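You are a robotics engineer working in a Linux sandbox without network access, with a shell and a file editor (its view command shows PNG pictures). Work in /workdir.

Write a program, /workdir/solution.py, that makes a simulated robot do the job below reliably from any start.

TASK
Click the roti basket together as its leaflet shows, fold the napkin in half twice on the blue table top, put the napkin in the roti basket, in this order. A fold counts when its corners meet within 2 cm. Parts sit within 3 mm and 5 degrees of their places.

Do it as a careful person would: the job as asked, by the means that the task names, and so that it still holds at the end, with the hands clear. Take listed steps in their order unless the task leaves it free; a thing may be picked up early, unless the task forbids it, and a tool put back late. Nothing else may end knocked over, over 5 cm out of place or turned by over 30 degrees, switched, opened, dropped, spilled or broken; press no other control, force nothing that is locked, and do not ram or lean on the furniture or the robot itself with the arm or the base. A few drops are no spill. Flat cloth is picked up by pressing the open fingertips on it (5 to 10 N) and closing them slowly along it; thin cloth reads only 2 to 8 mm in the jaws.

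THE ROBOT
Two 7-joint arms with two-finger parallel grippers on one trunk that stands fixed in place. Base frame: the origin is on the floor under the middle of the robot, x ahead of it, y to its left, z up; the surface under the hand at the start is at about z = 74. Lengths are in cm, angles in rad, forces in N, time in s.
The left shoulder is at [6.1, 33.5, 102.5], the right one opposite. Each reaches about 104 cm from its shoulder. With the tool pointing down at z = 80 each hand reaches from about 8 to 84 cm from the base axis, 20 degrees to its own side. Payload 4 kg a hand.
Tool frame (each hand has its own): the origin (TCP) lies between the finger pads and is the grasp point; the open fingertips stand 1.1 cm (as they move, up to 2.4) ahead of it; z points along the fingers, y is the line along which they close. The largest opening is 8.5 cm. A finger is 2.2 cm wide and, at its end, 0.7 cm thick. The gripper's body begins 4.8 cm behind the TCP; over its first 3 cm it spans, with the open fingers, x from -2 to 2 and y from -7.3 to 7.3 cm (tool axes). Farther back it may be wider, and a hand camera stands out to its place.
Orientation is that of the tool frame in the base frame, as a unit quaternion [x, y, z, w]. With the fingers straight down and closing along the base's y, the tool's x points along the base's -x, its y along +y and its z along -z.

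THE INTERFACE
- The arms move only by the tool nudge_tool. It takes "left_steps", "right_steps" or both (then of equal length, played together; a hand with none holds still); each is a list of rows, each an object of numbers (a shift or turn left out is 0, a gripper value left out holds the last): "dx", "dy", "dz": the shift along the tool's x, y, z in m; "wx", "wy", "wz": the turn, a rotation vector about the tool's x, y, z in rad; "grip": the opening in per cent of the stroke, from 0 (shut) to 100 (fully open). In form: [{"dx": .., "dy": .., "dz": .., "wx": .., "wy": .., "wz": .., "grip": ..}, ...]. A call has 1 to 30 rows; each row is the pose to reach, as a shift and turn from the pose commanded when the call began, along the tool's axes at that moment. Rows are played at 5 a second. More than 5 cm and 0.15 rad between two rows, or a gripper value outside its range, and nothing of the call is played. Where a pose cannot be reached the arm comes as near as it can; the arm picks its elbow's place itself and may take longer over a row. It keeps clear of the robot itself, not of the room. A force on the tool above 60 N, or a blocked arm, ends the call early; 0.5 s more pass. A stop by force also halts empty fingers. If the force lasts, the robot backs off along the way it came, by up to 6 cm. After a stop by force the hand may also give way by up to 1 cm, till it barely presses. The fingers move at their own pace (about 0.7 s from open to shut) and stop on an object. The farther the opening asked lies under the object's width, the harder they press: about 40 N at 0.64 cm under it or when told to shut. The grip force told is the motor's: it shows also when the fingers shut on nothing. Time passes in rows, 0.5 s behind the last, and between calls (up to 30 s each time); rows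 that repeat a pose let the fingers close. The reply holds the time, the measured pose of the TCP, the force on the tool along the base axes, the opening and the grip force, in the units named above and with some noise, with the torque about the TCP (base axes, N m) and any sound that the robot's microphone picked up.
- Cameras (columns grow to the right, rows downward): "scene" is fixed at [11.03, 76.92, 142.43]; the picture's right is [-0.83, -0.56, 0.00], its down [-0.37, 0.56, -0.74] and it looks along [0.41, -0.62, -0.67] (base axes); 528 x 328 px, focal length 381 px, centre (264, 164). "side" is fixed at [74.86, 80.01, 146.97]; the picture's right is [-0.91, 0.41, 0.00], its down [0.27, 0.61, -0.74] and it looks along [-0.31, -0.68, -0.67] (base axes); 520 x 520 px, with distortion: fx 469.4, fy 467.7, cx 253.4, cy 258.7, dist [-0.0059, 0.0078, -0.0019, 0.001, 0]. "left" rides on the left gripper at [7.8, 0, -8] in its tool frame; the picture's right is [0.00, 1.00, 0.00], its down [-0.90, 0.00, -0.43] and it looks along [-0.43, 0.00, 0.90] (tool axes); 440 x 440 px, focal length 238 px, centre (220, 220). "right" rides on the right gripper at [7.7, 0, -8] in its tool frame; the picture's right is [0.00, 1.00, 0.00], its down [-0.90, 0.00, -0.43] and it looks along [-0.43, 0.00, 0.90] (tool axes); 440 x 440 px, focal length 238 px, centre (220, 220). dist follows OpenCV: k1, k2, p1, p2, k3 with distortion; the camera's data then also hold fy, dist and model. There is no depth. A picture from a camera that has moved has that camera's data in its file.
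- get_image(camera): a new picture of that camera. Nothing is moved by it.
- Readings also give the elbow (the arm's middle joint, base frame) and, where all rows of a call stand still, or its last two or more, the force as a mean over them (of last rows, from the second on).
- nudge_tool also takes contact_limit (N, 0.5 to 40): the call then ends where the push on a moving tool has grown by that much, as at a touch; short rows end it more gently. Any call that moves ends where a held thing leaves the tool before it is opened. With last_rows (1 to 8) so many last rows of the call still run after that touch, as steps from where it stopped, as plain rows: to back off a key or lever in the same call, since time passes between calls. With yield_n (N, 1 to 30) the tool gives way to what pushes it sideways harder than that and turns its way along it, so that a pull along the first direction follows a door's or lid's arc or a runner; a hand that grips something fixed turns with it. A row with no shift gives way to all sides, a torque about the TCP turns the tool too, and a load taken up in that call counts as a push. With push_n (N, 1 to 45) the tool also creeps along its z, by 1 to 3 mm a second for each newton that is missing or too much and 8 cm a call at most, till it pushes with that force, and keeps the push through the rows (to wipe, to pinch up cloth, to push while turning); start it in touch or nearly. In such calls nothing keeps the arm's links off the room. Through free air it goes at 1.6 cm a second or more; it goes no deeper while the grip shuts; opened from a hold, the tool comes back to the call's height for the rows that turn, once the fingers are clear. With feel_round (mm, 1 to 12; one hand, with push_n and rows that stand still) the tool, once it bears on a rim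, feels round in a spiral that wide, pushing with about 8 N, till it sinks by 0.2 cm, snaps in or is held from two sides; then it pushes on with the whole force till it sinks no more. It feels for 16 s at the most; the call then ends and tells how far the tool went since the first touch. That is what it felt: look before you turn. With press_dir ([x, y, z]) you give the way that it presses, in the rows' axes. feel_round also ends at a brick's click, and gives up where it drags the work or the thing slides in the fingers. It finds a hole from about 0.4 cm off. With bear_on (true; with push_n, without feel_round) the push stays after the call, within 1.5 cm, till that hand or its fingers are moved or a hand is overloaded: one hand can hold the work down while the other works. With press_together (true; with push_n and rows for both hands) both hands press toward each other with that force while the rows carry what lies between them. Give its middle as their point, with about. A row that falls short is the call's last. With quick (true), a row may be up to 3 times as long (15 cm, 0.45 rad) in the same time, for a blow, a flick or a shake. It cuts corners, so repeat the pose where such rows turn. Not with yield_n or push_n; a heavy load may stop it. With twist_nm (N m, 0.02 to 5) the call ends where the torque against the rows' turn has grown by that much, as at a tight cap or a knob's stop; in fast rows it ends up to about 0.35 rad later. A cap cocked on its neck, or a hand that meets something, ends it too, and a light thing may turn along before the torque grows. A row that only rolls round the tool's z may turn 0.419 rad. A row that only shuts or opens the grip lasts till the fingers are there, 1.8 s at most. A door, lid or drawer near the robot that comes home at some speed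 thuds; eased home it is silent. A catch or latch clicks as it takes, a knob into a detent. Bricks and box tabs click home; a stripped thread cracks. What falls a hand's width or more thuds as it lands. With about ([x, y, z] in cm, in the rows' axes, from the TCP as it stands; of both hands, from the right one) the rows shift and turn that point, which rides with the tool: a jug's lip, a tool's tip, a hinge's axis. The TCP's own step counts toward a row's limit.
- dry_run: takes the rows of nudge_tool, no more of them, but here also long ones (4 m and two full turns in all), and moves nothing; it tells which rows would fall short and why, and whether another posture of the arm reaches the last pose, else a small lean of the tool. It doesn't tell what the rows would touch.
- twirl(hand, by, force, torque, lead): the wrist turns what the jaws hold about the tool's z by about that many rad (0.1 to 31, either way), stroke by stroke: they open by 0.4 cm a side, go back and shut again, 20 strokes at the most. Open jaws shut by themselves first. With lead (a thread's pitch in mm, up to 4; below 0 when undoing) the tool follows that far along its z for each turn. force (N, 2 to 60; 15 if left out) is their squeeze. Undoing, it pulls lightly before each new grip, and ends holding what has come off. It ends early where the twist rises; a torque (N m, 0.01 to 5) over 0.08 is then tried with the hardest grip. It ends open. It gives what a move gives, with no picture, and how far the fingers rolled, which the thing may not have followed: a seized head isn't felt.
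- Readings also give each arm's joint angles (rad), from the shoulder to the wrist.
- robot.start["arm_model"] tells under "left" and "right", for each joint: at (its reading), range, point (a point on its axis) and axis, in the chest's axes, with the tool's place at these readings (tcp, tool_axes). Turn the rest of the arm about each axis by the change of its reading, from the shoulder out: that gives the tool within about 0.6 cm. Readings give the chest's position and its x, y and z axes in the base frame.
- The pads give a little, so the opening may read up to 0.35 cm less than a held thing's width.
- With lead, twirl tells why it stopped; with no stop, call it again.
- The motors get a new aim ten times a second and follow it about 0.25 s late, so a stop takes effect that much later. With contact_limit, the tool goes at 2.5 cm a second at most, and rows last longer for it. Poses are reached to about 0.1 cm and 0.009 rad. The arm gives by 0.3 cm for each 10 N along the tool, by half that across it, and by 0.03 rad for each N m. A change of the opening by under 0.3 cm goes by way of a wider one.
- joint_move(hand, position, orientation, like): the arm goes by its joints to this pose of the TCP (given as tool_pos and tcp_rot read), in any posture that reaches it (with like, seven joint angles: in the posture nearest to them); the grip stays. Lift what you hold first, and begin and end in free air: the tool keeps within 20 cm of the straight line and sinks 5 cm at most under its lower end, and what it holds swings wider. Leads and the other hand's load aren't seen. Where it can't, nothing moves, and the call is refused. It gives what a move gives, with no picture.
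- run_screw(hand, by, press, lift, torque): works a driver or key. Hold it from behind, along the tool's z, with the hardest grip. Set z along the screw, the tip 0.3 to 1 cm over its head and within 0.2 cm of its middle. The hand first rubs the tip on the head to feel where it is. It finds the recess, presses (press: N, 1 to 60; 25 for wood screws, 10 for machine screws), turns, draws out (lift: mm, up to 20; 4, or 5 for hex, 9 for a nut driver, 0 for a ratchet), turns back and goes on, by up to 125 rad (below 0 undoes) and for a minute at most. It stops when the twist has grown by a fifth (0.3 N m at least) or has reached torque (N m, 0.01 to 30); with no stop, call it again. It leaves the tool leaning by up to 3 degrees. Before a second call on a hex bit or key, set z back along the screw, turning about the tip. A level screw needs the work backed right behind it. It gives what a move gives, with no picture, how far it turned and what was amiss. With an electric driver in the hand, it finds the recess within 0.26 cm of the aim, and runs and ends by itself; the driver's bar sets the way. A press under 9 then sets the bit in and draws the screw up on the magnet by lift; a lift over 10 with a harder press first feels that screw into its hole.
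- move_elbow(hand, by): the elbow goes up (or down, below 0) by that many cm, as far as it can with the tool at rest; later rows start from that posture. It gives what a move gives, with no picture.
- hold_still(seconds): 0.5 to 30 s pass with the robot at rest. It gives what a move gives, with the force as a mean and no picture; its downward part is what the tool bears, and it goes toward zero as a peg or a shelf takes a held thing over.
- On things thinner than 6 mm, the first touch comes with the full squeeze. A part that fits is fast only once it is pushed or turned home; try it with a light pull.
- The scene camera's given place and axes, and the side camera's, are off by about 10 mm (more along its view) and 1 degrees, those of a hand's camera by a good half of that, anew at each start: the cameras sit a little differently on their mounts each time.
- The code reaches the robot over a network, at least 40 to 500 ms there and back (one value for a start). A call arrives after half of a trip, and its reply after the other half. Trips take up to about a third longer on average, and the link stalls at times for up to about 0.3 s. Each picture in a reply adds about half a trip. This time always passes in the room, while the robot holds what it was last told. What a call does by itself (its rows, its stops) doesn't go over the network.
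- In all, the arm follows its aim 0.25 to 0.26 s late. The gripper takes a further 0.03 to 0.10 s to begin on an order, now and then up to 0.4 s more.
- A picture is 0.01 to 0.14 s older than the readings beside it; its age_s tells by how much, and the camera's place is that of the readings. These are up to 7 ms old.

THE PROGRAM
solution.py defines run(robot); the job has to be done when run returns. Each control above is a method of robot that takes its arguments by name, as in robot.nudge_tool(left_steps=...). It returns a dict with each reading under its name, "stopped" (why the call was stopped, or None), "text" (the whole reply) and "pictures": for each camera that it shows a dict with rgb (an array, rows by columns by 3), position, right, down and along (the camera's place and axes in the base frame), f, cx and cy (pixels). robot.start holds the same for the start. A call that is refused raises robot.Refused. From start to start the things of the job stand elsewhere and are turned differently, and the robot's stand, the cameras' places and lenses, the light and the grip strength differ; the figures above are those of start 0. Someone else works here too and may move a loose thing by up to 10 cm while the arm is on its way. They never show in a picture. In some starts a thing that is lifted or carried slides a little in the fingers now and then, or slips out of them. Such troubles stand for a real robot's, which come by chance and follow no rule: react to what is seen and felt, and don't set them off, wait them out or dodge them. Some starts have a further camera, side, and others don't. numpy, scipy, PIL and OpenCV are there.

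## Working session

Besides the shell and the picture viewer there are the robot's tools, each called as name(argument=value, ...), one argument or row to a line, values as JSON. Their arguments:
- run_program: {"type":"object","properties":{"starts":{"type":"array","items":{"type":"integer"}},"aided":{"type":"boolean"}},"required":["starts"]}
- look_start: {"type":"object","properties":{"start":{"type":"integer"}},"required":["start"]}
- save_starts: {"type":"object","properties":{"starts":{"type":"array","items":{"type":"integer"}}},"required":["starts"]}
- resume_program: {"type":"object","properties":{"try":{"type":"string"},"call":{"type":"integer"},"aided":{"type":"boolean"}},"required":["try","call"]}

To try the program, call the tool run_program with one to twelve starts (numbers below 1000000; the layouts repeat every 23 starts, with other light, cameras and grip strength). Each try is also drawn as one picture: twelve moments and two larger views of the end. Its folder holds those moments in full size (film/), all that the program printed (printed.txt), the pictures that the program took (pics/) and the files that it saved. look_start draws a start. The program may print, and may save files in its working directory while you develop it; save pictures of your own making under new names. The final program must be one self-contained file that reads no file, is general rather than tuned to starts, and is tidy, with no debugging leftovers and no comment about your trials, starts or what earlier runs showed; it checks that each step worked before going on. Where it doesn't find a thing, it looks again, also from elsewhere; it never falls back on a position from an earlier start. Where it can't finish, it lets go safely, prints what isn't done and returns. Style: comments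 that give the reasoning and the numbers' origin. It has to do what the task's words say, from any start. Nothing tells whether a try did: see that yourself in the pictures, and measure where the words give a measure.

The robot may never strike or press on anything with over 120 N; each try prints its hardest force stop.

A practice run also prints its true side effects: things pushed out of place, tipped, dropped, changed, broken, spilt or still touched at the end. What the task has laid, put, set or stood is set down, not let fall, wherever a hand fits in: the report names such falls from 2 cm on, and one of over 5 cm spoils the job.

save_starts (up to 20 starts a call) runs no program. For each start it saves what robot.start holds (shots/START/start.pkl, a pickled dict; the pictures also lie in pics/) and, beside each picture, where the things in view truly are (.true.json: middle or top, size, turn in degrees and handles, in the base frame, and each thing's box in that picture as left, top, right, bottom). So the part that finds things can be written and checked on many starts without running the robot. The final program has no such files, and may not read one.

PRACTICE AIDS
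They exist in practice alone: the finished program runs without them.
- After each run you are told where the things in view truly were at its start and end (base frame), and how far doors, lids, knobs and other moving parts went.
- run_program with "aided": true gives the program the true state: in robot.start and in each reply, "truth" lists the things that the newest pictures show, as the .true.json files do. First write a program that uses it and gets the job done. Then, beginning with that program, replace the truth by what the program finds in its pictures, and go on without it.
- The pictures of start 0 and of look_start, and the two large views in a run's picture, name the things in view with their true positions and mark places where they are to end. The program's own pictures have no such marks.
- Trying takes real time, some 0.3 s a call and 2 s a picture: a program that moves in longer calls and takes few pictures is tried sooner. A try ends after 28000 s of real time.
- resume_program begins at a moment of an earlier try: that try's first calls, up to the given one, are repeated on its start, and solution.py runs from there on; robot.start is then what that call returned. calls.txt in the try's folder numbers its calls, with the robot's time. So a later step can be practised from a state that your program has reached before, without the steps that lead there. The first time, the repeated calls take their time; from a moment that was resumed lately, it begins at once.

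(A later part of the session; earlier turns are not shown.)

```bash
cd /workdir && cat p2_vision.py && cat p3_scene.py
```

```text
# ------------------------------------------------------------------ pictures

def small_pose(numbers):
    """A shift in cm and a rotation vector in degrees."""
    axes = Rotation.from_rotvec(np.radians(numbers[3:])).as_matrix()
    return Pose(numbers[:3], axes)


def ramp(value, low, high):
    return np.clip((value - low) / (high - low), 0, 1)


def read(image, pixels):
    """The image's values at a table of pixels; 0 outside of it."""
    pixels = np.clip(pixels, -9, 9999).astype(np.float32)
    return cv2.remap(image, pixels[..., 0], pixels[..., 1], cv2.INTER_LINEAR)


def lattice(middle, half, cell):
    """Points of a level square about `middle`; rows run along x."""
    steps = np.arange(-round(half / cell), round(half / cell) + 1) * cell
    return middle + np.stack(np.broadcast_arrays(steps[:, None], steps, 0.0), -1)


def peak_offset(before, peak, after):
    return 0.5 * (before - after) / np.minimum(before - 2 * peak + after, -1e-9)


def largest_patch(mask):
    _, labels, stats, _ = cv2.connectedComponentsWithStats(mask.astype(np.uint8))
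    if len(stats) < 2:
        return mask
    return labels == 1 + stats[1:, cv2.CC_STAT_AREA].argmax()


def colours(rgb):
    """Maps from 0 to 1 of the colours of the job's things. Ratios of channels
    do not change with the light's strength. Once the table top is balanced to
    a fixed blue, (R-G)/(R+G) is 0.53 on the basket and 0.2 at most elsewhere;
    (B-R)/(B+R) is 0.24 on the table, -0.11 on cream parts, -0.33 on wood."""
    rgb = cv2.GaussianBlur(rgb, (0, 0), 0.6) + 2
    table = rgb[(rgb[..., 2] > 1.3 * rgb[..., 0]) & (rgb[..., 1] > 50)]
    if len(table) > 0.03 * rgb[..., 0].size:
        rgb *= [0.755, 1, 1.235] / np.median(table / table[:, 1:2], axis=0)
    r, g, b = cv2.split(rgb)
    blue = ramp((b - r) / (b + r), 0.03, 0.15) * ramp(g, 25, 40)
    red = ramp((r - g) / (r + g), 0.27, 0.43)
    tan = ramp((r - b) / (r + b), 0.18, 0.28) * (1 - red)
    grey = ramp(1 - blue - red - tan, 0, 1)
    pale = grey * ramp(g, 60, 95)
    relief = np.tanh(8 * (g / cv2.GaussianBlur(g, (0, 0), 6) - 1))
    return dict(blue=blue, red=red, tan=tan, grey=grey, pale=pale, relief=relief)


def fingers(opening):
    """Corners of the pads and linkages in the tool's frame, as four bodies."""
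    gap, tip = opening / 2, tip_ahead(opening)
    # Back from the tip, inner side, outer side, half width; from pictures.
    pad = [(0, gap, gap + 0.7, 1.1), (3.7, gap, gap + 1.1, 1.2)]
    linkage = [(3.7, gap + 0.3, gap + 1.2, 1.3), (4.9, gap + 0.4, gap + 3.2, 1.5),
               (8.6, 0.9, 6.6, 1.6)]
    return [np.array([(x, sign * y, tip - back) for back, *sides, half in body
                      for x in (-half, half) for y in sides])
            for sign in (1, -1) for body in (pad, linkage)]


class View:
    """A hand camera's picture. `mount` sets the camera's told place right."""

    def __init__(self, picture, mount, tool, opening):
        self.rgb = picture["rgb"].astype(np.float32)
        self.focal = picture["f"]
        # The told centre counts from the picture's corner, OpenCV from the
        # middle of the first pixel.
        self.centre = np.array([picture["cx"], picture["cy"]]) - 0.5
        axes = np.column_stack([picture[k] for k in ("right", "down", "along")])
        self.told = Pose(picture["position"], Rotation.from_matrix(axes).as_matrix())
        self.camera = self.told @ mount
        self.tool = tool
        self.clear = np.ones(self.rgb.shape[:2], np.float32)
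        for body in fingers(opening):
            self.hide(tool.point(body))
        self.colour = {name: seen * self.clear
                       for name, seen in colours(self.rgb).items()}

    def project(self, points):
        local = self.camera.local(points)
        depth = np.maximum(local[..., 2:], 1e-3)
        return local[..., :2] / depth * self.focal + self.centre

    def cast(self, pixels, z):
        """Where the rays through the pixels meet the level z."""
        slope = (pixels - self.centre) / self.focal
        rays = np.insert(slope, 2, 1.0, axis=-1) @ self.camera.R.T
        return self.camera.p + rays * ((z - self.camera.p[2]) / rays[..., 2:])

    def sample(self, image, points):
        return read(image, self.project(points))

    def hide(self, points):
        """Marks the picture of a convex body as no use for what lies behind."""
        points = points[self.camera.local(points)[:, 2] > 1]
        if len(points):
            hull = cv2.convexHull(self.project(points).round().astype(np.int32))
            cv2.fillConvexPoly(self.clear, hull, 0)
            cv2.polylines(self.clear, [hull], True, 0, 5)


# -------------------------------------------------------------------- shapes

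class Shape:
    """How a thing looks, in its own frame; sizes are measured in pictures.

    rest: height of the origin when the thing stands on the table.
    size: half its length, half its width, and its top over the origin.
    sure: the least score and support (see search and fit) of a true sight.
    marks: (colour, weight, points on one level), to find it by.
    outline: edge points, each with the normals of the two faces that meet
        there, to measure it by; `colour` lies inside of it.
    core: balls (middle, radius) within it that hide parts of the outline."""

    def __init__(self, name, rest, size, sure, marks, outline=None, colour=None, core=()):
        self.name, self.rest, self.sure, self.marks = name, rest, sure, marks
        self.half, self.top = size[:2], size[2]
        self.outline, self.colour, self.core = outline, colour, core
        self.box = np.array(list(itertools.product(
            (-size[0], size[0]), (-size[1], size[1]), (-rest, self.top))))


def spread(xs, ys, z=0.0):
    return np.array([(x, y, z) for x in xs for y in ys], float)


def frame(half_x, half_y, z, step=0.7):
    """Points round a rectangle, and the outward normal at each."""
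    points, normals = [], []
    for way in (0, 90, 180, 270):
        depth, half = (half_y, half_x) if way % 180 else (half_x, half_y)
        count = max(round(2 * half / step), 5 if half < depth / 5 else 1)
        for along in half * ((2 * np.arange(count) + 1) / count - 1):
            points.append(depth * heading(way) + along * heading(way + 90) + z * UP)
            normals.append(heading(way))
    return np.array(points), np.array(normals)


def edges(points, first, second):
    return np.stack(np.broadcast_arrays(points, first, second), 1)


def box_edges(half_x, half_y, thickness):
    top, out = frame(half_x, half_y, 0, 0.5)
    return np.vstack([edges(top, out, UP), edges(top - thickness * UP, out, -UP)])


def ring_edges(middle, radius, face):
    out = np.array([heading(a) for a in range(0, 360, 20)])
    return edges(middle + radius * out, out, face)


def tube_edges(path, radius):
    """A round tube along a path in the plane y = 0, cut into flat faces."""
    def normals(angles):
        return np.array([[turn(along, a) @ [0, 1, 0] for a in angles]
                         for along in np.gradient(path, axis=0)])

    angles = np.arange(0, 360, 15)
    out = normals(angles)
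    skin = path[:, None] + radius * out
    lengthwise = (skin, normals(angles - 7.5), normals(angles + 7.5))
    across = ((skin[1:] + skin[:-1]) / 2, out[1:], out[:-1])
    return np.vstack([edges(*(part.reshape(-1, 3) for part in family))
                      for family in (lengthwise, across)])


def basket_shape():
    """Origin under the floor's middle, x to a wall with sockets."""
    rim, out = frame(10.33, 10.33, 4.4)
    sockets = spread((-10.92, 10.92), (-3.21, 3.21), 4.5)
    outline = [edges(rim, out, UP), edges(rim - 0.45 * out, -out, UP),
               edges(rim - 0.13 * out - 4.4 * UP, out, -UP)]
    outline += [ring_edges(socket, 0.78, UP) for socket in sockets]
    rings = np.vstack([sockets + 0.5 * heading(a) for a in range(0, 360, 60)])
    marks = [("red", 1.3, spread((-10.1, 10.1), np.arange(-10, 10.1, 0.5), 4.5)),
             ("red", 0.3, rings), ("red", -0.3, rings[:, [1, 0, 2]]),
             ("red", -0.6, frame(10.9, 10.9, 4.5)[0]),
             ("red", -0.6, frame(10.9, 10.9, 0)[0])]
    return Shape("basket", 0.0, (11.7, 10.4, 4.5), (0.55, 0.4), marks, np.vstack(outline), "red")


def grid_shape():
    """Origin on the plate's top, x along it. The holes under the fin and
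    over the two rails are left out."""
    along, across = np.arange(-7, 8) * 1.263, np.arange(-2, 3) * 1.273
    holes = spread(along, across)
    holes = holes[(abs(holes[:, 0]) > 3) | (holes[:, 1] != 0)]
    sides, out = frame(0.32, 0.32, 0)
    outline = [box_edges(9.76, 4.77, 0.1)]
    for hole, face in itertools.product(holes, (UP, -UP)):
        outline.append(edges(hole + sides, -out, face))
    crossings = spread(along[1:] - 0.63, np.arange(-2.5, 3) * 1.273)
    marks = [("relief", 0.35, crossings), ("relief", -0.35, holes),
             ("pale", 0.3, frame(9.5, 4.5, 0)[0]),
             ("pale", -0.3, frame(10.4, 5.4, 0)[0])]
    return Shape("grid", 0.8, (9.8, 4.8, 0.9), (0.6, 0.2), marks, np.vstack(outline), "pale")


def trim_shape():
    """Origin on the top, x along it."""
    along, across = np.arange(-8.2, 8.3, 0.2), (-0.3, 0, 0.3)
    top, beside = spread(along, across, -0.3), spread(along, (-1.5, 1.5), -0.3)
    marks = [("pale", 0.6, top), ("tan", -0.5, top), ("blue", 0.4, beside),
             ("red", 0.4, beside), ("pale", -0.3, beside),
             ("pale", -0.2, spread((-9.2, -8.9, 8.9, 9.2), across, -0.3))]
    return Shape("trim", 1.3, (8.5, 0.6, 0), (0.75, 0.7), marks, box_edges(8.49, 0.6, 1.25), "pale")


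def handle_shape():
    """Origin on the bar's axis, x along it; it rests in its holder. Each leg
    ends in a collar and a peg."""
    bend = [(1.78 + 1.44 * np.sin(a), 0, 1.44 * (np.cos(a) - 1))
            for a in np.radians(np.arange(0, 91, 7.5))]
    half = np.array([(x, 0, 0) for x in np.arange(0.15, 1.7, 0.3)] + bend
                    + [(3.22, 0, -z) for z in np.arange(1.7, 3.3, 0.3)])
    path = np.vstack([half[::-1] * [-1, 1, 1], half])
    outline, core = [tube_edges(path, 0.51)], [(p, 0.48) for p in path]
    for x in (-3.22, 3.22):
        peg = np.array([(x, 0, -z) for z in np.arange(3.8, 4.9, 0.2)])
        outline += [ring_edges([x, 0, -3.32], 0.69, UP), tube_edges(peg, 0.4),
                    ring_edges([x, 0, -3.6], 0.69, -UP),
                    ring_edges([x, 0, -4.95], 0.38, -UP)]
        core += [(np.array([x, 0, -3.46]) + 0.5 * heading(a), 0.16) for a in range(0, 360, 20)]
        core += [(p, 0.36) for p in peg[:-1]]
    return Shape("handle", 5.25, (3.9, 0.7, 0.5), (0, 0.4), [], np.vstack(outline), "grey", core)


def holder_shape():
    """The wooden block that the handles stand in; origin on its top, x along
    their bars."""
    marks = [("tan", 0.75, spread(np.arange(-3.8, 3.9, 0.4), (-5.6, -1.5, 0, 1.5, 5.6))),
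             ("blue", 0.35, frame(5.2, 6.9, 0)[0]), ("tan", -0.75, frame(5.2, 6.9, 0)[0]),
             ("blue", -0.35, frame(3.9, 5.6, 0)[0])]
    return Shape("holder", 0.8, (4.3, 6.0, 0), (0.7, 0), marks)


def napkin_shape():
    inside = spread(*[np.arange(-13.5, 14, 0.75)] * 2)
    marks = [("tan", 0.7, inside), ("pale", 0.3, inside), ("blue", -0.6, frame(14, 14, 0)[0]),
             ("blue", 0.6, frame(16, 16, 0)[0]), ("tan", -0.6, frame(16, 16, 0)[0])]
    return Shape("napkin", 0.1, (15.2, 15.2, 0), (0.5, 0), marks)


def leaflet_shape():
    """The board that leans back by 36 degrees; origin in the middle of its
    foot, x along the foot, and the board toward -y."""
    along = np.arange(-20.5, 21, 0.5)
    marks = [("pale", 0.5, spread(along, [-0.5], 0.7)), ("tan", -0.5, spread(along, [-0.5], 0.7)),
             ("blue", 0.5, spread(along, [0.7])), ("pale", -0.3, spread(along, [0.7]))]
    for z in (1, 4):
        marks += [("blue", -0.3, spread(along, [-0.73 * z], z)),
                  ("pale", -0.1, spread((-22.5, -21.7, 21.7, 22.5), [-0.73 * z], z))]
    return Shape("leaflet", 0.0, (21, 0, 26.5), (0.55, 0), marks)


BASKET, GRID, TRIM, HANDLE = basket_shape(), grid_shape(), trim_shape(), handle_shape()
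HOLDER, NAPKIN, LEAFLET = holder_shape(), napkin_shape(), leaflet_shape()


# ------------------------------------------------------------------- finding

def search(view, shape, middle, half, count=1):
    """The poses on the table within `half` of `middle` where the shape's marks
    fit best, each with its score, which is about 1 for a clear sight."""
    cell = 0.2 if max(shape.half) < 11 else 0.3
    size = int(max(np.hypot(*points.T[:2]).max() for *_, points in shape.marks) / cell) + 2
    half = round(half / cell) * cell
    maps = [view.sample(view.colour[colour], lattice(
        at_height(middle, TABLE + shape.rest + points[0, 2]), half + size * cell, cell))
        for colour, _, points in shape.marks]
    best, yaws = -9.0, 0.0
    for yaw in np.arange(0, 180, 3.0):
        score = 0
        for seen, (_, weight, points) in zip(maps, shape.marks):
            cells = np.round((points @ turn(UP, yaw).T)[:, :2] / cell).astype(int)
            kernel = np.zeros((2 * size + 1,) * 2, np.float32)
            np.add.at(kernel, tuple(cells.T + size), weight / len(points))
            score = score + cv2.matchTemplate(seen, kernel, cv2.TM_CCORR)
        best, yaws = np.maximum(score, best), np.where(score > best, yaw, yaws)
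    places, found = lattice(middle, half, cell), []
    for _ in range(count):
        at = np.unravel_index(best.argmax(), best.shape)
        pose = flat(*places[at][:2], yaws[at], TABLE + shape.rest)
        found.append((best[at], pose))
        taken = np.multiply(shape.half, (1.6, 1)) + 1.5
        best[(abs(pose.local(places)[..., :2]) < taken).all(-1)] = -9
    return found


def silhouette(view, shape, pose):
    """The edge points with one face to the camera and one away from it, their
    pixels, and the picture's direction out of the thing at each."""
    points, first, second = shape.outline.transpose(1, 0, 2)
    sight = pose.local(view.camera.p) - points
    sight /= np.linalg.norm(sight, axis=1, keepdims=True)
    a, b = np.sum(first * sight, 1), np.sum(second * sight, 1)
    pixels = view.project(pose.point(points))
    keep = (a * b < 0) & (read(view.clear, pixels[None])[0] > 0.99)
    if shape.core:
        middles, radii = map(np.array, zip(*shape.core))
        passes = np.cross(points[keep, None] - middles, sight[keep, None])
        keep[keep] = (np.linalg.norm(passes, axis=2) > radii).all(1)
    # This blend of the two normals is square to the line of sight.
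    out = (first * abs(b)[:, None] + second * abs(a)[:, None])[keep]
    out = (out @ pose.R.T @ view.camera.R)[:, :2]
    return points[keep], pixels[keep], out / np.linalg.norm(out, axis=1, keepdims=True)


def find_edges(view, colour, pixels, out, reach):
    """How far out from each pixel the colour ends, and how clearly. The colour
    tells which step in the picture is the edge; the step's steepest place,
    which blur does not shift, tells where it is."""
< truncated lines 323-327 >
...ope[:, 4:-4], slope[:, 5:-3]
    clearly = (own[:, :-10] - own[:, 10:]) * read(view.clear, lines)[:, 10:]
    clearly *= ramp(here, 4, 16) * (here >= before) * (here >= after)
    offsets = offsets[5:-5]
    column = (clearly * np.sqrt(here) * (1 - 0.4 * (offsets / reach) ** 2)).argmax(1)
    at = np.arange(len(pixels)), column
    fine = np.clip(peak_offset(before[at], here[at], after[at]), -1, 1)
    return offsets[column] + 0.5 * fine, ramp(clearly[at], 0.2, 0.7)


def fit(view, shape, pose, freedom, axes=None, reaches=(8, 4, 2)):
    """Moves the pose till the shape's outline lies on the picture's edges.
    `freedom` is how far it may be off along and about `axes`, or its own.
    Returns it with its support: the share of the outline that met an edge."""
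    pivot = Pose(pose.p, pose.R if axes is None else axes)
    inner = pivot.inverse() @ pose

    def moved(numbers):
        return pivot @ small_pose(numbers * freedom) @ inner

    def gaps(numbers):
        return np.sum(view.project(moved(numbers).point(points)) * out, 1) - goal

    def misses(numbers):
        # Stray edges count little. All edges together weigh as much as 40
        # good to 0.3 pixels, since neighbours share their errors.
        soft = np.arcsinh(gaps(numbers) / (0.2 * reach)) * 0.2 * reach
        return np.r_[soft / 0.3 * np.sqrt(40 * weight / (weight.sum() + 20)), numbers]

    numbers = np.zeros(6)
    for reach in reaches:
        points, pixels, out = silhouette(view, shape, moved(numbers))
        if len(points) < 10:
            return pose, 0.0
        offset, weight = find_edges(view, shape.colour, pixels, out, reach)
        goal = np.sum(pixels * out, 1) + offset
        numbers = least_squares(misses, numbers, max_nfev=12).x
    # The few points on a thin thing's ends count as much as its long sides.
    met = weight * (abs(gaps(numbers)) < 1.2)
    quarter = np.round(np.arctan2(*out.T) / (np.pi / 2)) % 4
    view.last = (pixels, out, offset, weight, gaps(numbers), points)  #DEV
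    return moved(numbers), np.mean([met[quarter == q].mean() for q in set(quarter)])


def table_bounds(views):
    """The blue top's near edge (x) and right end (y)."""
    points = lattice(np.array([65, 0, TABLE]), 90, 0.5)
    blue = np.max([view.sample(view.colour["blue"], points) for view in views], 0)
    top = points[largest_patch(blue > 0.7)]
    if len(top) < 2000:
        raise Trouble("the blue table top is not in sight")
    return np.percentile(top[:, :2], 0.2, axis=0)


# --------------------------------------------------------------- calibration

def match_checks(views, pairs, middle, slack):
    """Pixels that show the same spot of the napkin in two views, as rows of
    (view, view, pixel, pixel); sought within `slack` mm of each other."""
    cell, half = 0.1, 14
    points = lattice(middle, 15, cell)
    maps, usable = [], []
    for view in views:
        checks = np.log(view.sample(view.rgb, points)[..., 2] + 10)
        maps.append(cv2.GaussianBlur(checks, (0, 0), 1) - cv2.GaussianBlur(checks, (0, 0), 6))
        cloth = view.sample(view.colour["tan"] + view.colour["pale"], points) > 0.5
        usable.append(cv2.erode(cloth.astype(np.uint8), np.ones((2 * half + 13,) * 2),
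                                borderValue=0))
    rim = half + slack
    spots = np.arange(rim, len(points) - rim, 20)
    rows = []
    for (i, j), a, b in itertools.product(pairs, spots, spots):
        if not (usable[i][a, b] and usable[j][a, b]):
            continue
        likeness = cv2.matchTemplate(
            maps[j][a - rim:a + rim + 1, b - rim:b + rim + 1],
            maps[i][a - half:a + half + 1, b - half:b + half + 1], cv2.TM_CCOEFF_NORMED)
        u, w = np.unravel_index(likeness.argmax(), likeness.shape)
        if likeness[u, w] > 0.8 and 0 < min(u, w) and max(u, w) < 2 * slack:
            shift = np.array([u - slack + peak_offset(*likeness[u - 1:u + 2, w]),
                              w - slack + peak_offset(*likeness[u, w - 1:w + 2]), 0])
            rows.append((i, j, *views[i].project(points[a, b]),
                         *views[j].project(points[a, b] + cell * shift)))
    return np.array(rows).reshape(-1, 6)


def fit_mount(views, middle):
    """The camera's error on its mount, as the one that makes all views of the
    flat, checked napkin agree; None if they don't. The checks repeat every
    3 cm, so views from like sides come first, and several depths are tried."""
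    def misses(numbers):
        ends = np.zeros((2, len(rows), 3))
        for k, view in enumerate(views):
            view.camera = view.told @ small_pose(numbers)
            for end in (0, 1):
                own = rows[:, end] == k
                ends[end, own] = view.cast(rows[own, 2 + 2 * end:4 + 2 * end], middle[2])
        return np.r_[(ends[0] - ends[1])[:, :2].ravel(), 0.03 * numbers]

    pairs = list(itertools.combinations(range(len(views)), 2))
    alike = [(i, j) for i, j in pairs if views[i].told.R[:, 0] @ views[j].told.R[:, 0] > 0.3]
    for depth in (0, -1.2, 1.2):
        numbers, rows = np.array([0, 0, depth, 0, 0, 0.0]), np.zeros((0, 6))
        for some, slack in ((alike, 14), (pairs, 12), (pairs, 6), (pairs, 3)):
            misses(numbers)
            rows = match_checks(views, some, middle, slack)
            numbers = least_squares(misses, numbers, loss="cauchy",
                                    f_scale=0.3 if slack > 10 else 0.03).x
        if np.sum(abs(misses(numbers)) < 0.04) > max(1.3 * len(rows), 700):
            return small_pose(numbers)
    return None


# --------------------------------------------------------------------- scene

# How far a thing that stands on the table may be off its presumed pose.
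STANDING = np.array([1, 1, 0.02, 0.05, 0.05, 5])

# Places to look from: hand, x from the table's near edge, y from the robot's
# middle, height, and the tool's heading and lean. A lean of 25 degrees points
# the camera straight down.
LOOKOUTS = [("right", 9, -28, 112, 0, 32), ("left", 9, 22, 112, 0, 32),
            ("right", -2, -36, 108, 0, 24), ("left", -2, 36, 108, 0, 24),
            ("right", 24, -38, 102, -10, 35), ("left", 18, 40, 102, 10, 32),
            ("right", 18, -12, 104, 10, 32), ("right", 10, -46, 102, -20, 28)]


def aligned(pose, like):
    """Basket and parts look the same after half a turn."""
    return pose @ flat(0, 0, 180, 0) if pose.R[:, 0] @ like.R[:, 0] < 0 else pose


def distance(a, b):
    return np.linalg.norm((a.p - b.p)[:2])


def overlap(shape, pose, other_shape, other_pose, margin=0.0):
    """The area that two things share on the table, the first one widened."""
    def outline(shape, pose, margin):
        corners = shape.box[[0, 2, 6, 4]]
        return pose.point(corners + margin * np.sign(corners))[:, :2].astype(np.float32)

    return cv2.intersectConvexConvex(outline(shape, pose, margin),
                                     outline(other_shape, other_pose, 0))[0]


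def gripper(opening):
    """Points on the fingers, and on the camera and the box opposite it."""
    backs, gap = np.arange(0, 11.0), opening / 2
    widths = np.interp(backs, (0, 3.7, 4.9, 8.6), (gap + 0.7, gap + 1.2, gap + 3.2, 6.6))
    sides = [spread((-1.2, 1.2), (-y, y), TIP - back) for back, y in zip(backs, widths)]
    housing = [spread((-5.9, 0, 5, 10.1), (-4.5, 0, 4.5), -back) for back in (7.5, 13)]
    return np.vstack(sides + housing)


class Scene:
    """Where the things are, as last seen."""

    def __init__(self, arms):
        self.arms = arms
        self.mount = dict.fromkeys(HANDS, small_pose(np.zeros(6)))
        self.near_edge = self.right_end = None
        self.loose = {shape: [] for shape in
                      (BASKET, GRID, TRIM, HANDLE, HOLDER, NAPKIN, LEAFLET)}
        self.seated = []    # (shape, pose in the basket's frame)

    @property
    def basket(self):
        return self.loose[BASKET][0]

    def look(self, hand):
        picture = self.arms.robot.get_image(camera=hand)["pictures"][hand]
        return View(picture, self.mount[hand], self.arms.pose(hand), self.arms.opening(hand))

    def park(self, hand):
        """Beside the trunk, clear of the other hand's work and of the room's
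        wall, which is just past the table's right end."""
        rest = Pose([27, 46, 106], down(50))
        if hand == "right":
            rest = Pose([25, max(self.right_end + 17, -50), 106], down(0))
        if np.linalg.norm(self.arms.pose(hand).p - rest.p) > 2:
            self.arms.travel(hand, rest, grip=STROKE)

    def clear_way_for(self, hand):
        self.park(HANDS[1 - HANDS.index(hand)])

    def sightings(self, view, shape, middle, half):
        """Poses of loose things of this shape in the view, with their scores."""
        found = []
        for score, pose in search(view, shape, middle, half, count=3) if shape.marks else ():
            support = 0.0
            if score >= shape.sure[0] and shape.outline is not None:
                pose, support = fit(view, shape, pose, STANDING)
            if (score >= shape.sure[0] and support >= shape.sure[1]
                    and self.on_table(view, shape, pose)):
                found.append((score + support, pose))
        return found

    def on_table(self, view, shape, pose):
        """What is in the basket or printed on the leaflet is no loose thing."""
        x, y, _ = pose.p
        if not (0 < x - self.near_edge < 68 and 0 < y - self.right_end < 125):
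            return False
        sight = pose.p + np.outer(np.linspace(0, 1, 40), view.camera.p - pose.p)
        skip = [s for s in self.loose if s is shape or s not in (BASKET, LEAFLET)]
        return self.clearance(sight, skip) > 0

    def survey(self, wanted):
        """Looks from one place after another till it has found as many things
        of each shape as `wanted` says."""
        found = {shape: [] for shape in wanted}
        for number, (hand, x, y, z, side, lean) in enumerate(LOOKOUTS):
            self.clear_way_for(hand)
            y = max(y, self.right_end + 16)
            self.arms.travel(hand, Pose([self.near_edge + x, y, z], down(side, lean)), STROKE)
            view = self.look(hand)
            middle = view.cast(view.centre - (0, 50), TABLE)
            for shape, count in wanted.items():
                found[shape] += self.sightings(view, shape, middle, 38)
                poses = []
                for _, pose in sorted(found[shape], key=lambda f: -f[0]):
                    if all(overlap(shape, pose, shape, other, 0.5) < 3 for other in poses):
                        poses.append(pose)
                found[shape] = [f for f in found[shape] if f[1] in poses]
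                like = (self.loose[shape] + poses)[:1]
                if poses:
                    self.loose[shape] = [aligned(pose, *like) for pose in poses[:count]]
            # A leaflet that the first looks miss is far from the work.
            missing = [shape.name for shape, count in wanted.items()
                       if len(found[shape]) < count and (shape is not LEAFLET or number < 1)]
            if not missing:
                return
        raise Trouble("not found: " + ", ".join(missing))

    def first_look(self):
        """Finds the table and the napkin, calibrates both hand cameras on the
        napkin, and then finds all other things."""
        for hand, y in zip(HANDS, (28, -28)):
            self.arms.unwind(hand, Pose([40, y, 112], down(0, 25)))
        self.near_edge, self.right_end = table_bounds([self.look(hand) for hand in HANDS])
        self.survey({NAPKIN: 1})
        for hand in HANDS:
            self.calibrate(hand)
        self.survey({LEAFLET: 1, BASKET: 1, NAPKIN: 1, HOLDER: 1, GRID: 2, TRIM: 2})
        self.loose[HANDLE] = [self.loose[HOLDER][0] @ flat(0, y, 0, HANDLE.rest - HOLDER.rest)
                              for y in (-3.5, 3.5)]

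    def calibrate(self, hand):
        arms, own = self.arms, 1 if hand == "left" else -1
        self.clear_way_for(hand)
        for shift in (0, -4):
            middle, views = self.loose[NAPKIN][0].p, []
            for side, lean, away in ((0, 15, 36), (-90, 25, 24), (-40, 0, 22),
                                     (20, -10, 22), (90, 0, 24)):
                axes = down(own * side, lean)
                back = axes @ (CAMERA + away * SIGHT)
                options = [Pose(middle - back + (shift - 3, own * y, 0), axes)
                           for y in range(4, 17, 3)]
                goal = min(options, key=lambda pose: max(arms.strain(hand, pose), 0.8))
                (arms.go if views else arms.travel)(hand, goal, grip=STROKE)
                views.append(self.look(hand))
            mount = fit_mount(views, middle)
            if mount:
                self.mount[hand] = mount
                return
            self.survey({NAPKIN: 1})
        raise Trouble(f"the {hand} hand's camera could not be calibrated")

    def refine(self, view, shape, expected, start=None):
        """Measures a loose thing where it is expected, and notes its pose."""
        pose, support = fit(view, shape, start or expected, STANDING)
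        if support < shape.sure[1]:
            raise Mishap(f"a {shape.name} is not where it was")
        self.loose[shape] = [pose] + [p for p in self.loose[shape] if p is not expected]
        return pose

    def locate(self, view, shape, expected):
        """The same for a thing that somebody may have moved by up to 10 cm."""
        others = [pose for pose in self.loose[shape] if pose is not expected]
        found = [(score, pose) for score, pose in self.sightings(view, shape, expected.p, 11)
                 if all(distance(pose, other) > 3 for other in others)]
        pose = max(found, key=lambda f: f[0], default=(0, expected))[1]
        start = Pose(at_height(pose.p, expected.p[2]), aligned(pose, expected).R)
        return self.refine(view, shape, expected, start)

    def hide_seated(self, view):
        """Seated trims and handles cover edges of the basket."""
        for shape, seat in self.seated:
            if shape is not GRID:
                view.hide((self.basket @ seat).point(shape.box))
        return view

    def things(self):
        for shape, poses in self.loose.items():
            yield from ((shape, pose) for pose in poses)
        yield from ((shape, self.basket @ seat) for shape, seat in self.seated)

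    def clearance(self, points, skip=()):
        """The least gap from the points to the room's wall and to the things,
        but for the shapes and poses in `skip`."""
        gap = points[:, 1].min() - self.right_end
        for shape, pose in self.things():
            if shape is NAPKIN or shape in skip or pose in skip:
                continue
            x, y, z = pose.local(points).T
            across = 0.81 * y + 0.59 * z if shape is LEAFLET else abs(y) - shape.half[1]
            gap = min(gap, np.max([abs(x) - shape.half[0], across, z - shape.top], 0).min())
        return gap
```

```bash
cd /workdir && cat p4_basket.py p6_main.py m1.py dev2.py L
```

```text
# ------------------------------------------------------------------ assembly

# How a part is handled; lengths are measured in pictures and by touch.
# seats: its places in the basket's frame.
# tips: where the fingertips hold it, over its origin.
# width: what the opening then reads; gape: the opening on the way to it.
# entry: how far over its seat it first can touch the basket.
# carry: the height at which it passes over all that is on the table by then.
# pitches, rolls: leans of the tool along and across it that still hold it well.
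Part = namedtuple("Part", "shape seats tips width gape entry carry pitches rolls")

# In the leaflet's order. A grid is held by its fin and only laid in; trims
# and handles snap in.
GRIDS = Part(GRID, [flat(x, 0, 90, 1.2) for x in (-5.05, 5.05)],
             0.2, 0.4, 2.4, 4.1, 81.8, (0, -12, 12), (0,))
TRIMS = Part(TRIM, [flat(0, y, 0, 5.0) for y in (-10.13, 10.13)],
             -1.05, 1.2, 2.4, 1.0, 82.0, (0, -10, 10, 20, 30), (0, -10, 10, -20, 20))
HANDLES = Part(HANDLE, [flat(x, 0, 90, 8.1) for x in (-10.9, 10.9)],
               -1.1, 1.0, 2.8, 1.4, 88.5, (0, -15, 15, -25, 25, -35, 35),
               (0, -15, 15, -25, 25, -35, 35))

# take, hold: the tool in the part's frame as it comes to it and as it holds it.
# goal: the part's pose in the base frame; seat: None for a stop on the table.
Plan = namedtuple("Plan", "cost hand take hold goal seat")
AWKWARD = 2.0   # a plan that costs more is near the end of reach, or near a thing


def grasps(part):
    """The ways to hold a part, as (cost, take, hold)."""
    for side, pitch, roll in itertools.product((0, 180), part.pitches, part.rolls):
        rolled, cost = turn([1, 0, 0], roll), abs(pitch) / 40 + abs(roll) / 40
        if part is HANDLES:
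            hold = Pose([0, 0, 0], rolled @ down(side, pitch)).backed(TIP + part.tips)
            yield cost, hold, hold
            continue
        # A leaning finger's corner is lower than the middle of its tip.
        hold = tips_at((part.tips + 1.1 * abs(np.sin(np.radians(pitch)))) * UP, down(side, pitch))
        # Rolled fingers tip a trim over its lower edge as they close.
        foot = flat(0, 0, 0, -part.shape.rest)
        take = foot @ Pose([0, 0, 0], rolled) @ foot.inverse() @ hold
        yield cost, take if roll else hold, hold


class Assembly:
    """Puts the basket together."""

    def __init__(self, scene):
        self.scene, self.arms = scene, scene.arms

    # Planning

    def effort(self, hand, poses, points=None, skip=()):
        """The cost of having the hand at these poses; `points` on the tool
        have to be clear of the things at the first."""
        strain = max(self.arms.strain(hand, pose) for pose in poses)
        across = poses[0].p[1] * (1 if hand == "right" else -1)
        cost = strain ** 2 + 20 * max(0, strain - 0.85) + max(0, across - 15) / 50
        if points is not None and cost < 6 * AWKWARD:
            cost += 5 * max(0, 0.7 - self.scene.clearance(poses[0].point(points), skip))
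        return cost

    def swing(self, hand, hold, start, goal, step=3.5):
        """Tool poses that carry a thing level from start to goal. Of the two
        ways round it takes the one that is easier on the wrist."""
        short, ways = wrap(goal.yaw - start.yaw), []
        for angle in (short, short - np.copysign(360, short)):
            count = int(max(distance(start, goal) / step, abs(angle) / (2 * step))) + 1
            poses = [Pose(start.p + f * (goal.p - start.p), turn(UP, f * angle) @ start.R) @ hold
                     for f in np.arange(1, count + 1) / count]
            ways.append((self.effort(hand, poses) + abs(angle) / 600, poses))
        return min(ways, key=lambda way: way[0])

    def lift(self, part, pose):
        """The shifts that take a part up from the table. A grid that may have
        the napkin's edge on it is drawn out from under it first."""
        napkin, out = self.scene.loose[NAPKIN][0], np.zeros(3)
        on_table = pose.p[2] < TABLE + GRID.rest + 0.1
        if part.shape is GRID and on_table and overlap(GRID, pose, NAPKIN, napkin, 0.3):
            out[1] = np.copysign(4, pose.p[1] - napkin.p[1])
        return [2 * UP, 2 * UP + out, (part.carry - pose.p[2]) * UP + out]

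    def takes(self, part, pose, rolled=True):
        """Plans that end with the part in the hand."""
        body, lifted, plans = gripper(part.gape), self.lift(part, pose)[-1], []
        for hand, (cost, take, hold) in itertools.product(HANDS, grasps(part)):
            if rolled or take is hold:
                tool = pose @ take
                cost += self.effort(hand, [tool, tool.shifted(lifted)], body, (pose, HOLDER))
                plans.append(Plan(cost, hand, take, hold, None, None))
        return sorted(plans, key=lambda plan: plan.cost)

    def extend(self, part, pose, plans, seat):
        """The best of the plans, led on to a seat."""
        basket, body, options = self.scene.basket, gripper(part.gape), []
        for plan, flip in itertools.product(plans, (0, 180)):
            goal = basket @ seat @ flat(0, 0, flip, 0)
            tool = goal @ plan.hold
            poses = [tool, tool.shifted((part.carry - goal.p[2]) * UP),
                     tool.shifted(self.aside(part, goal, plan.hold))]
            cost = self.effort(plan.hand, poses, body[body[:, 2] < -4], (pose,))
            options.append(plan._replace(cost=plan.cost + cost, goal=goal, seat=seat))
        options.sort(key=lambda plan: plan.cost)
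        return min((plan._replace(cost=plan.cost + self.swing(
            plan.hand, plan.hold, pose, plan.goal, 12)[0] / 2) for plan in options[:8]),
            key=lambda plan: plan.cost)

    def stopover(self, part, pose, seats):
        """A plan to a free spot from which the part can be put in directly."""
        scene, shape = self.scene, part.shape
        upright = [hold for cost, _, hold in grasps(part) if cost == 0]
        first = [plan for plan in self.takes(part, pose) if plan.cost < 6 * AWKWARD][:4]
        spots = []
        for x, y, yaw in itertools.product(range(4, 45, 2), range(-54, 40, 2), range(0, 180, 30)):
            spot = flat(scene.near_edge + x, y, yaw, TABLE + shape.rest)
            corners = spot.point(shape.box)
            if corners[:, 0].min() < scene.near_edge + 2.5 or distance(spot, pose) > 45:
                continue
            # A trim is taken too low to be set on the cloth; a grid is not.
            cloth = overlap(shape, spot, NAPKIN, scene.loose[NAPKIN][0], 1)
            if cloth and part is TRIMS or any(
                    overlap(shape, spot, other, at, 3 if part is TRIMS else 1)
                    for other, at in scene.things() if other is not NAPKIN and at is not pose):
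                continue
            reach = min(self.effort("right", [spot @ hold]) for hold in upright)
            spots.append((reach + (cloth > 0) + cloth / 200 + distance(spot, pose) / 60,
                          spot.shifted(0.15 * (cloth > 0) * UP)))
        plans = []
        for cost, spot in sorted(spots, key=lambda s: s[0])[:15]:
            second = self.takes(part, spot, rolled=False)
            cost += min(self.extend(part, spot, second, seat).cost for seat in seats)
            for plan, flip in itertools.product(first, (0, 180)):
                goal = spot @ flat(0, 0, flip, 0)
                more = self.effort(plan.hand, [goal @ plan.hold], gripper(part.gape), (pose,))
                more += self.swing(plan.hand, plan.hold, pose, goal, 12)[0] / 2
                plans.append(plan._replace(cost=plan.cost + cost + more, goal=goal))
        return min(plans, key=lambda plan: plan.cost, default=None)

    def choose(self, part, seats):
        """The next part and its plan. The one nearest to the basket goes first,
        as it is most in the way, to a seat that leaves the other a good one."""
        poses = sorted(self.scene.loose[part.shape], key=lambda p: distance(p, self.scene.basket))
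        table = []
        for pose in poses:
            takes = self.takes(part, pose, rolled=False)
            table.append([self.extend(part, pose, takes, seat) for seat in seats])
        order = min(itertools.permutations(range(len(seats))), key=lambda order: sum(
            min(row[k].cost, np.inf if part is HANDLES else 4 * AWKWARD)
            for row, k in zip(table, order)))
        plan = table[0][order[0]]
        if plan.cost > AWKWARD and part is not HANDLES:
            stop = self.stopover(part, poses[0], seats)
            if stop and stop.cost + 0.5 < plan.cost:
                plan = stop
        return poses[0], plan

    # Handling

    def approach(self, hand, shape, pose, take, gape):
        """Brings the open fingers round a thing, looking twice on the way.
        Returns its pose, or None if it has been moved and needs a new plan."""
        arms, scene = self.arms, self.scene
        scene.clear_way_for(hand)
        arms.travel(hand, (pose @ take).backed(8), STROKE)
        for find, leeway, backs in ((scene.locate, 3, (4, 2.2)), (scene.refine, 0.6, (1.8,))):
            seen = find(scene.hide_seated(scene.look(hand)), shape, pose)
            if distance(seen, pose) > leeway or abs(wrap(seen.yaw - pose.yaw)) > 5 * leeway:
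                return None
            pose = seen
            arms.go(hand, *((pose @ take).backed(back) for back in backs), grip=gape)
        arms.move(hand, pose @ take, step=0.3, contact_limit=3)
        return pose

    def pick(self, part, pose, plan):
        """Closes the fingers on the part. Returns its pose in the camera's frame."""
        arms, scene, hand = self.arms, self.scene, plan.hand
        if plan.take is not plan.hold:
            # The lower of two rolled fingers meets the table first, and it
            # rises as they close.
            arms.grip([hand], part.width + 0.5)
            arms.move(hand, pose @ plan.take, step=0.2, contact_limit=2)
        if arms.reply["stopped"]:
            arms.go(hand, arms.pose(hand).shifted(0.1 * UP))
        arms.grip([hand], 0)
        if abs(arms.opening(hand) - part.width) > 0.22:
            raise Mishap(f"the fingers missed a {part.shape.name}")
        scene.loose[part.shape].pop(0)
        view = scene.look(hand)
        seen = view.tool @ plan.hold.inverse()
        if plan.take is plan.hold:
            tilt = 2.0 if part is HANDLES else 0.05   # it has play in its holder
            seen = fit(view, part.shape, pose, [0.3, 0.3, 0.02, tilt, 0.05, 3])[0]
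        return view.camera.inverse() @ seen

    def carry(self, part, plan, start, goal):
        """Lifts the held part and takes it over the things to above the goal."""
        arms, hand = self.arms, plan.hand
        *first, last = self.lift(part, start)
        tool = arms.pose(hand)
        arms.go(hand, *map(tool.shifted, first), step=0.5)
        # It turns only where it has room in front of the leaflet.
        x, y, z = start.p + last
        start = flat(min(x, self.scene.near_edge + 33), y, start.yaw, z)
        way = self.swing(hand, plan.hold, start, Pose(at_height(goal.p, z), goal.R))[1]
        arms.go(hand, tool.shifted(last), start @ plan.hold, *way, step=3.5)

    def set_down(self, part, plan):
        """From above the plan's goal on the table."""
        arms, hand, tool = self.arms, plan.hand, plan.goal @ plan.hold
        arms.go(hand, tool.shifted(1.8 * UP), step=2)
        arms.move(hand, tool.shifted(0.05 * UP), step=0.2, contact_limit=2)
        self.scene.loose[part.shape].append(plan.goal)
        self.let_go(hand, part.gape)

    def let_go(self, hand, gape):
        self.arms.grip([hand], gape)
        self.arms.go(hand, self.arms.pose(hand).backed(4.5), step=1.5)

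    def aside(self, part, goal, hold):
        """From a seat to where the camera sees the held part against the plain
        table, 3 cm outside the wall. A grid's holes show against anything."""
        rise = (part.entry + 0.7) * UP
        if part is GRIDS:
            return rise
        out = unit(at_height(goal.p - self.scene.basket.p, 0))
        camera = (goal @ hold).point(CAMERA) + rise
        sights = goal.p + rise - camera - np.outer((0, part.shape.rest), UP)
        behind = camera + sights * (TABLE - camera[2]) / sights[:, 2:]
        return rise + out * np.clip(3 - min((behind - goal.p) @ out), 0, 8)

    def measure_held(self, hand, part, held):
        """The part's pose in the camera's frame. It may have slid along the
        pads, so the fit also starts from some way off."""
        view = self.scene.look(hand)
        pose, axes = view.camera @ held, view.tool.R
        roll = 2.0 if part is HANDLES else 0.3
        best, support = fit(view, part.shape, pose, [0.05, 0.03, 0.05, roll, 0.5, 0.3], axes, (4, 2))
        support += 0.1
        for x, z in ((0, 0), (-0.7, 0), (0.7, 0), (0, -0.6), (0, 0.6)):
            start = pose.shifted(axes @ [x, 0, z])
            slid, more = fit(view, part.shape, start, [0.5, 0.03, 0.5, 2 * roll, 5, 0.5], axes)
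            if more > support:
                best, support = slid, more
        return view.camera.inverse() @ best

    def aim(self, hand, part, held, seat):
        """The tool's pose that seats the held part. Part and basket are taken
        in the same picture, so errors of the arm and the camera drop out."""
        scene = self.scene
        for find in (scene.refine, scene.locate):
            view = scene.hide_seated(scene.look(hand))
            pose = view.camera @ held
            view.hide(pose.point(part.shape.box))
            try:
                goal = aligned(find(view, BASKET, scene.basket) @ seat, pose)
                return goal @ pose.inverse() @ view.tool
            except Mishap:
                self.arms.go(hand, view.tool.shifted(3 * UP), view.tool.shifted(3 * UP).backed(15))
        raise Trouble("the basket is out of sight")

    def insert(self, part, plan, held):
        """From above the seat. A part that is in line goes in with no force.
        One that is stopped is never pushed: it would jump out of the fingers."""
        arms, scene, hand = self.arms, self.scene, plan.hand
        tool = plan.goal @ plan.hold
        for _ in range(5):
            goal = aligned(scene.basket @ plan.seat, plan.goal)
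            arms.go(hand, tool.shifted(self.aside(part, goal, plan.hold)), step=2)
            held = self.measure_held(hand, part, held)
            # A grid is as long as the rim is wide inside, and the rim overhangs
            # its seat: it passes the rim nearer to the middle.
            inward = 0.5 * (part is GRIDS) * unit(at_height(scene.basket.p - goal.p, 0))
            over = (part.entry + 0.6) * UP + inward
            for _ in range(3):
                arms.go(hand, tool.shifted(over), step=2)
                before, tool = tool, self.aim(hand, part, held, plan.seat)
                if np.linalg.norm(tool.p - before.p) < 0.3:
                    break
            way = [tool.shifted(over - 0.2 * UP)]
            if part is GRIDS:
                way += [tool.shifted(1.5 * UP + inward), tool.shifted(1.2 * UP)]
            arms.move(hand, *way, tool.shifted(-0.1 * UP), step=0.2, contact_limit=3)
            if self.seat(hand, part, tool):
                scene.seated.append((part.shape, plan.seat))
                return self.let_go(hand, part.gape)
            arms.go(hand, arms.pose(hand).shifted(0.3 * UP + inward), tool.shifted(over), step=0.4)
        raise Trouble(f"a {part.shape.name} does not go into its place")

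    def seat(self, hand, part, tool):
        """Whether the part is home; presses one that has to snap."""
        arms = self.arms
        if "left the tool" in (arms.reply["stopped"] or ""):
            arms.fail(hand)
        short = arms.pose(hand).p[2] - tool.p[2]
        if part is GRIDS:
            return short < 0.15
        for force in (8, 14):
            if arms.heard("snap") or short > 0.4:
                break
            arms.nudge(**{hand + "_steps": [{}] * 8}, push_n=force,
                       press_dir=(-UP @ tool.R).tolist())
        return arms.heard("snap")

    def install(self, part):
        """Brings both parts of a kind to their seats."""
        scene = self.scene
        for _ in range(10):
            taken = [seat for _, seat in scene.seated]
            seats = [seat for seat in part.seats if seat not in taken]
            if not seats:
                return
            pose, plan = self.choose(part, seats)
            try:
                pose = self.approach(plan.hand, part.shape, pose, plan.take, part.gape)
                if pose is None:
                    continue
                held = self.pick(part, pose, plan)
                if plan.seat:
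                    self.carry(part, plan, pose, plan.goal.shifted(self.aside(part, plan.goal, plan.hold)))
                    self.insert(part, plan, held)
                else:
                    self.carry(part, plan, pose, plan.goal)
                    self.set_down(part, plan)
            except Mishap as mishap:
                print(f"{mishap}; looking again")
                self.let_go(plan.hand, part.gape)
                scene.survey({BASKET: 1, part.shape: len(seats)})
        raise Trouble(f"the {part.shape.name}s could not be put in")

    def move_basket(self, goal):
        """The right hand takes the basket by the middle of a wall with sockets,
        0.5 cm over the grids, and carries it just clear of the table."""
        arms, scene, hand = self.arms, self.scene, "right"
        for _ in range(4):
            options = []
            for wall, side, lean, flip in itertools.product(
                    (-10.1, 10.1), (90, -90), (0, 12, -12), (0, 180)):
                hold, end = tips_at([wall, 0, 1.7 + abs(lean) / 50], down(side, lean)), goal @ flat(0, 0, flip, 0)
                cost = self.effort(hand, [scene.basket @ hold], gripper(3.2), (BASKET, GRID, TRIM))
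                cost += self.swing(hand, hold, scene.basket, end, 12)[0] + abs(lean) / 20
                options.append((cost, hold, end))
            _, hold, end = min(options, key=lambda option: option[0])
            start = self.approach(hand, BASKET, scene.basket, hold, 3.2)
            if start:
                break
        arms.grip([hand], 0)
        # It turns 3 cm farther from the napkin, which its corners would sweep.
        wide = end.shifted([0, -3, 1.4])
        away = Pose([start.p[0], min(start.p[1], wide.p[1]), wide.p[2]], start.R)
        arms.go(hand, start.shifted(1.4 * UP) @ hold, step=0.4)
        arms.go(hand, away @ hold, *self.swing(hand, hold, away, wide, 2)[1],
                end.shifted(1.4 * UP) @ hold, step=2)
        arms.move(hand, end @ hold, step=0.3, contact_limit=6)
        scene.loose[BASKET] = [end]
        self.let_go(hand, 3.2)
        arms.go(hand, (end @ hold).backed(9), grip=STROKE)
        scene.locate(scene.hide_seated(scene.look(hand)), BASKET, end)


# ----------------------------------------------------------------------- job

def places(scene):
    """Where the folded napkin's closed corner is to lie, and the basket."""
    napkin = scene.loose[NAPKIN][0]
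    x, y = max(39, scene.near_edge + 6.5), min(8, scene.loose[HOLDER][0].p[1] - 19)
    basket_y = min(y - 34, napkin.point(NAPKIN.box)[:, 1].min() - 13.5)
    return np.array([x, y, TABLE]), flat(x + 0.34 * (y - basket_y), basket_y, -7)


def assemble(scene):
    assembly = Assembly(scene)
    assembly.install(GRIDS)
    assembly.install(TRIMS)
    assembly.move_basket(places(scene)[1])
    assembly.install(HANDLES)
def run(robot):
    start_log()
    try:
        scene=Scene(Arms(robot)); scene.first_look(); print('E',scene.near_edge,scene.right_end,'leaf',[(l.p,l.yaw) for l in scene.loose[LEAFLET]],D.all.get('leaf'))
        assemble(scene)
        for h in HANDS: scene.park(h)
        print('DONE',scene.arms.reply['t'])
    except Exception: traceback.print_exc(file=sys.stdout)


# ---- dev hooks
import os,sys,pickle,traceback,time
np.set_printoptions(precision=2,suppress=True,linewidth=200)
class D: n=0; truth=[]; rec=None; out=sys.stdout; all={}
NAME={'basket':'roti basket','grid':'steam grid','trim':'rim trim','handle':'basket handle'}
def tpose(t):
    n=t['name']; x,y,z=t['centre']
    dy,dz={'steam grid':(90,-0.05),'rim trim':(0,0.65),'basket handle':(90,2.05),'roti basket':(0,-2.25)}[n]
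    return flat(x,y,t['yaw']+dy,z+dz)
def terr(shape,P):
    T=[t for t in D.truth if t['name']==NAME.get(shape.name) and 'centre' in t]
    if not T: return 'no truth'
    t=min(T,key=lambda t:np.linalg.norm(tpose(t).p-P.p)); e=tpose(t).inverse()@P
    return f"err {e.p} {wrap(e.yaw,180):.1f} tilt {np.degrees(np.arccos(min(1,P.R[2,2]))):.1f}/{t['tilt']}"
def nums(P): return np.r_[P.p,np.degrees(Rotation.from_matrix(P.R).as_rotvec())]
def pp(P): return None if P is None else (P.p,P.R)
def save(**k):
    D.rec.update(k); pickle.dump(D.rec,open(D.rec['file'],'wb'))
def hook(cls,name):
    def deco(f):
        old=getattr(cls,name); setattr(cls,name,lambda s,*a,**k:f(old,s,*a,**k))
    return deco
@hook(Scene,'look')
def _(old,s,hand,tag=None):
    r=s.arms.robot.get_image(camera=hand); p=r['pictures'][hand]; D.n+=1; D.truth=r.get('truth') or []
    f=sys._getframe(2); f=f.f_back if f.f_code.co_name.startswith('<') else f
    tag=f"{D.n:03d}_{tag or f.f_code.co_name}_{hand[0]}"; cv2.imwrite(tag+'.png',p['rgb'][...,::-1])
    D.rec=dict(file=tag+'.pkl',cam=hand,pic=p,truth=D.truth,mount=pp(s.mount[hand]),last={k:v for k,v in s.arms.reply.items() if k not in('pictures','truth')},
        loose={sh.name:[pp(x) for x in v] for sh,v in s.loose.items()},seated=[(sh.name,pp(x)) for sh,x in s.seated],bounds=(s.near_edge,s.right_end)); save()
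    for t in D.truth:
        if 'centre' in t and 'tilt' in t and t['name'].startswith(('roti basket l',)): D.all['leaf']=t
    return View(p,s.mount[hand],s.arms.pose(hand),s.arms.opening(hand))
@hook(Arms,'nudge')
def _(old,s,**k):
    old(s,**k); r=s.reply; notes=[l[:140] for l in r['text'].split('\n') if 'reach' in l or 'heard' in l]
    if r['stopped'] or notes:
        h=[h for h in HANDS if h+'_steps' in k][0]
        print('    !',h[0],r['t'],np.array(r[h+'_tool_pos']),'F',r[h+'_wrist_force'],(r['stopped'] or '').replace('the force on the tool changed','')[:90],notes)
_fit=fit
def fit(view,shape,pose,freedom,axes=None,reaches=(8,4,2)):
    P,sup=_fit(view,shape,pose,freedom,axes,reaches); who=sys._getframe(1).f_code.co_name
    if who in('refine','pick'):
        print(f"   {D.n:03d} {who} {shape.name} sup {sup:.2f} moved {np.linalg.norm(P.p-pose.p):.2f}",terr(shape,P)); save(**{'fit_'+shape.name:(pp(pose),pp(P),sup)})
    if who=='measure_held': D.sups.append(round(float(sup),2))
    return P,sup
@hook(Scene,'sightings')
def _(old,s,view,shape,middle,half):
    f=old(s,view,shape,middle,half)
    if half>12: print(f"   {D.n:03d} sight {shape.name}",[(round(float(a),2),p.p[:2].round(1).tolist(),round(float(p.yaw))) for a,p in f])
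    return f
@hook(Scene,'calibrate')
def _(old,s,hand): old(s,hand); print('mount',hand,nums(s.mount[hand]),s.arms.reply['t'])
@hook(Assembly,'choose')
def _(old,s,part,seats):
    pose,p=old(s,part,seats); z=(pose@p.take).R[:,2]
    print(f"== {part.shape.name:6s} {p.hand:5s} t {s.arms.reply['t']:.0f} cost {p.cost:5.2f} at {pose.p[:2].round(1)} {pose.yaw:4.0f} lean x{np.degrees(np.arcsin(z[0])):3.0f} y{np.degrees(np.arcsin(z[1])):3.0f} cam {(pose@p.take).yaw:4.0f}->{(p.goal@p.hold).yaw:4.0f} to {p.goal.p.round(1)} {p.goal.yaw:4.0f} {'' if p.seat else 'STOP'}"); return pose,p
@hook(Assembly,'pick')
def _(old,s,part,pose,plan):
    try: return old(s,part,pose,plan)
    finally: print('   grip',s.arms.opening(plan.hand),s.arms.reply[plan.hand+'_grasp_force'])
@hook(Assembly,'measure_held')
def _(old,s,hand,part,held):
    D.sups=[]; h=old(s,hand,part,held); p=D.rec['pic']; v=View(p,s.scene.mount[hand],s.arms.pose(hand),1)
    print(f"   {D.n:03d} held",D.sups,'change',nums(held.inverse()@h),terr(part.shape,v.camera@h)); save(held=(part.shape.name,pp(held),pp(h))); return h
@hook(Assembly,'seat')
def _(old,s,hand,part,tool):
    a=s.arms; short=a.pose(hand).p[2]-tool.p[2]; F=a.reply[hand+'_wrist_force']; ok=old(s,hand,part,tool); rep=a.reply
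    s.scene.look(hand,'in'); B=[t for t in D.truth if t['name']=='roti basket' and 'centre' in t]; T=[t for t in D.truth if t['name']==NAME[part.shape.name]]; res=''
    if B and T:
        t=min(T,key=lambda t:np.linalg.norm(tpose(t).p-tool.p)); e=min(((tpose(B[0])@seat).inverse()@tpose(t) for seat in part.seats),key=lambda e:np.linalg.norm(e.p)); res=f"true {e.p} {wrap(e.yaw,180):.0f} tilt {t['tilt']}"
    print(f"RES {part.shape.name} {'OK' if ok else 'NO'} short {short:.2f}->{a.pose(hand).p[2]-tool.p[2]:.2f} F {F}",res); return ok
def start_log():
    sys.stdout=open('log.txt','w',buffering=1)
#!/bin/sh
r=$1; shift
for s in "$@"; do echo "#### $s"; sed 's/np.float64//g; s/stopped in row/S/; s/ \[\]$//' runs/${r}_start$s/log.txt | grep -v '^  File\|^    [a-z~^]\|^Trace' | cut -c1-${W:-170}; done
```

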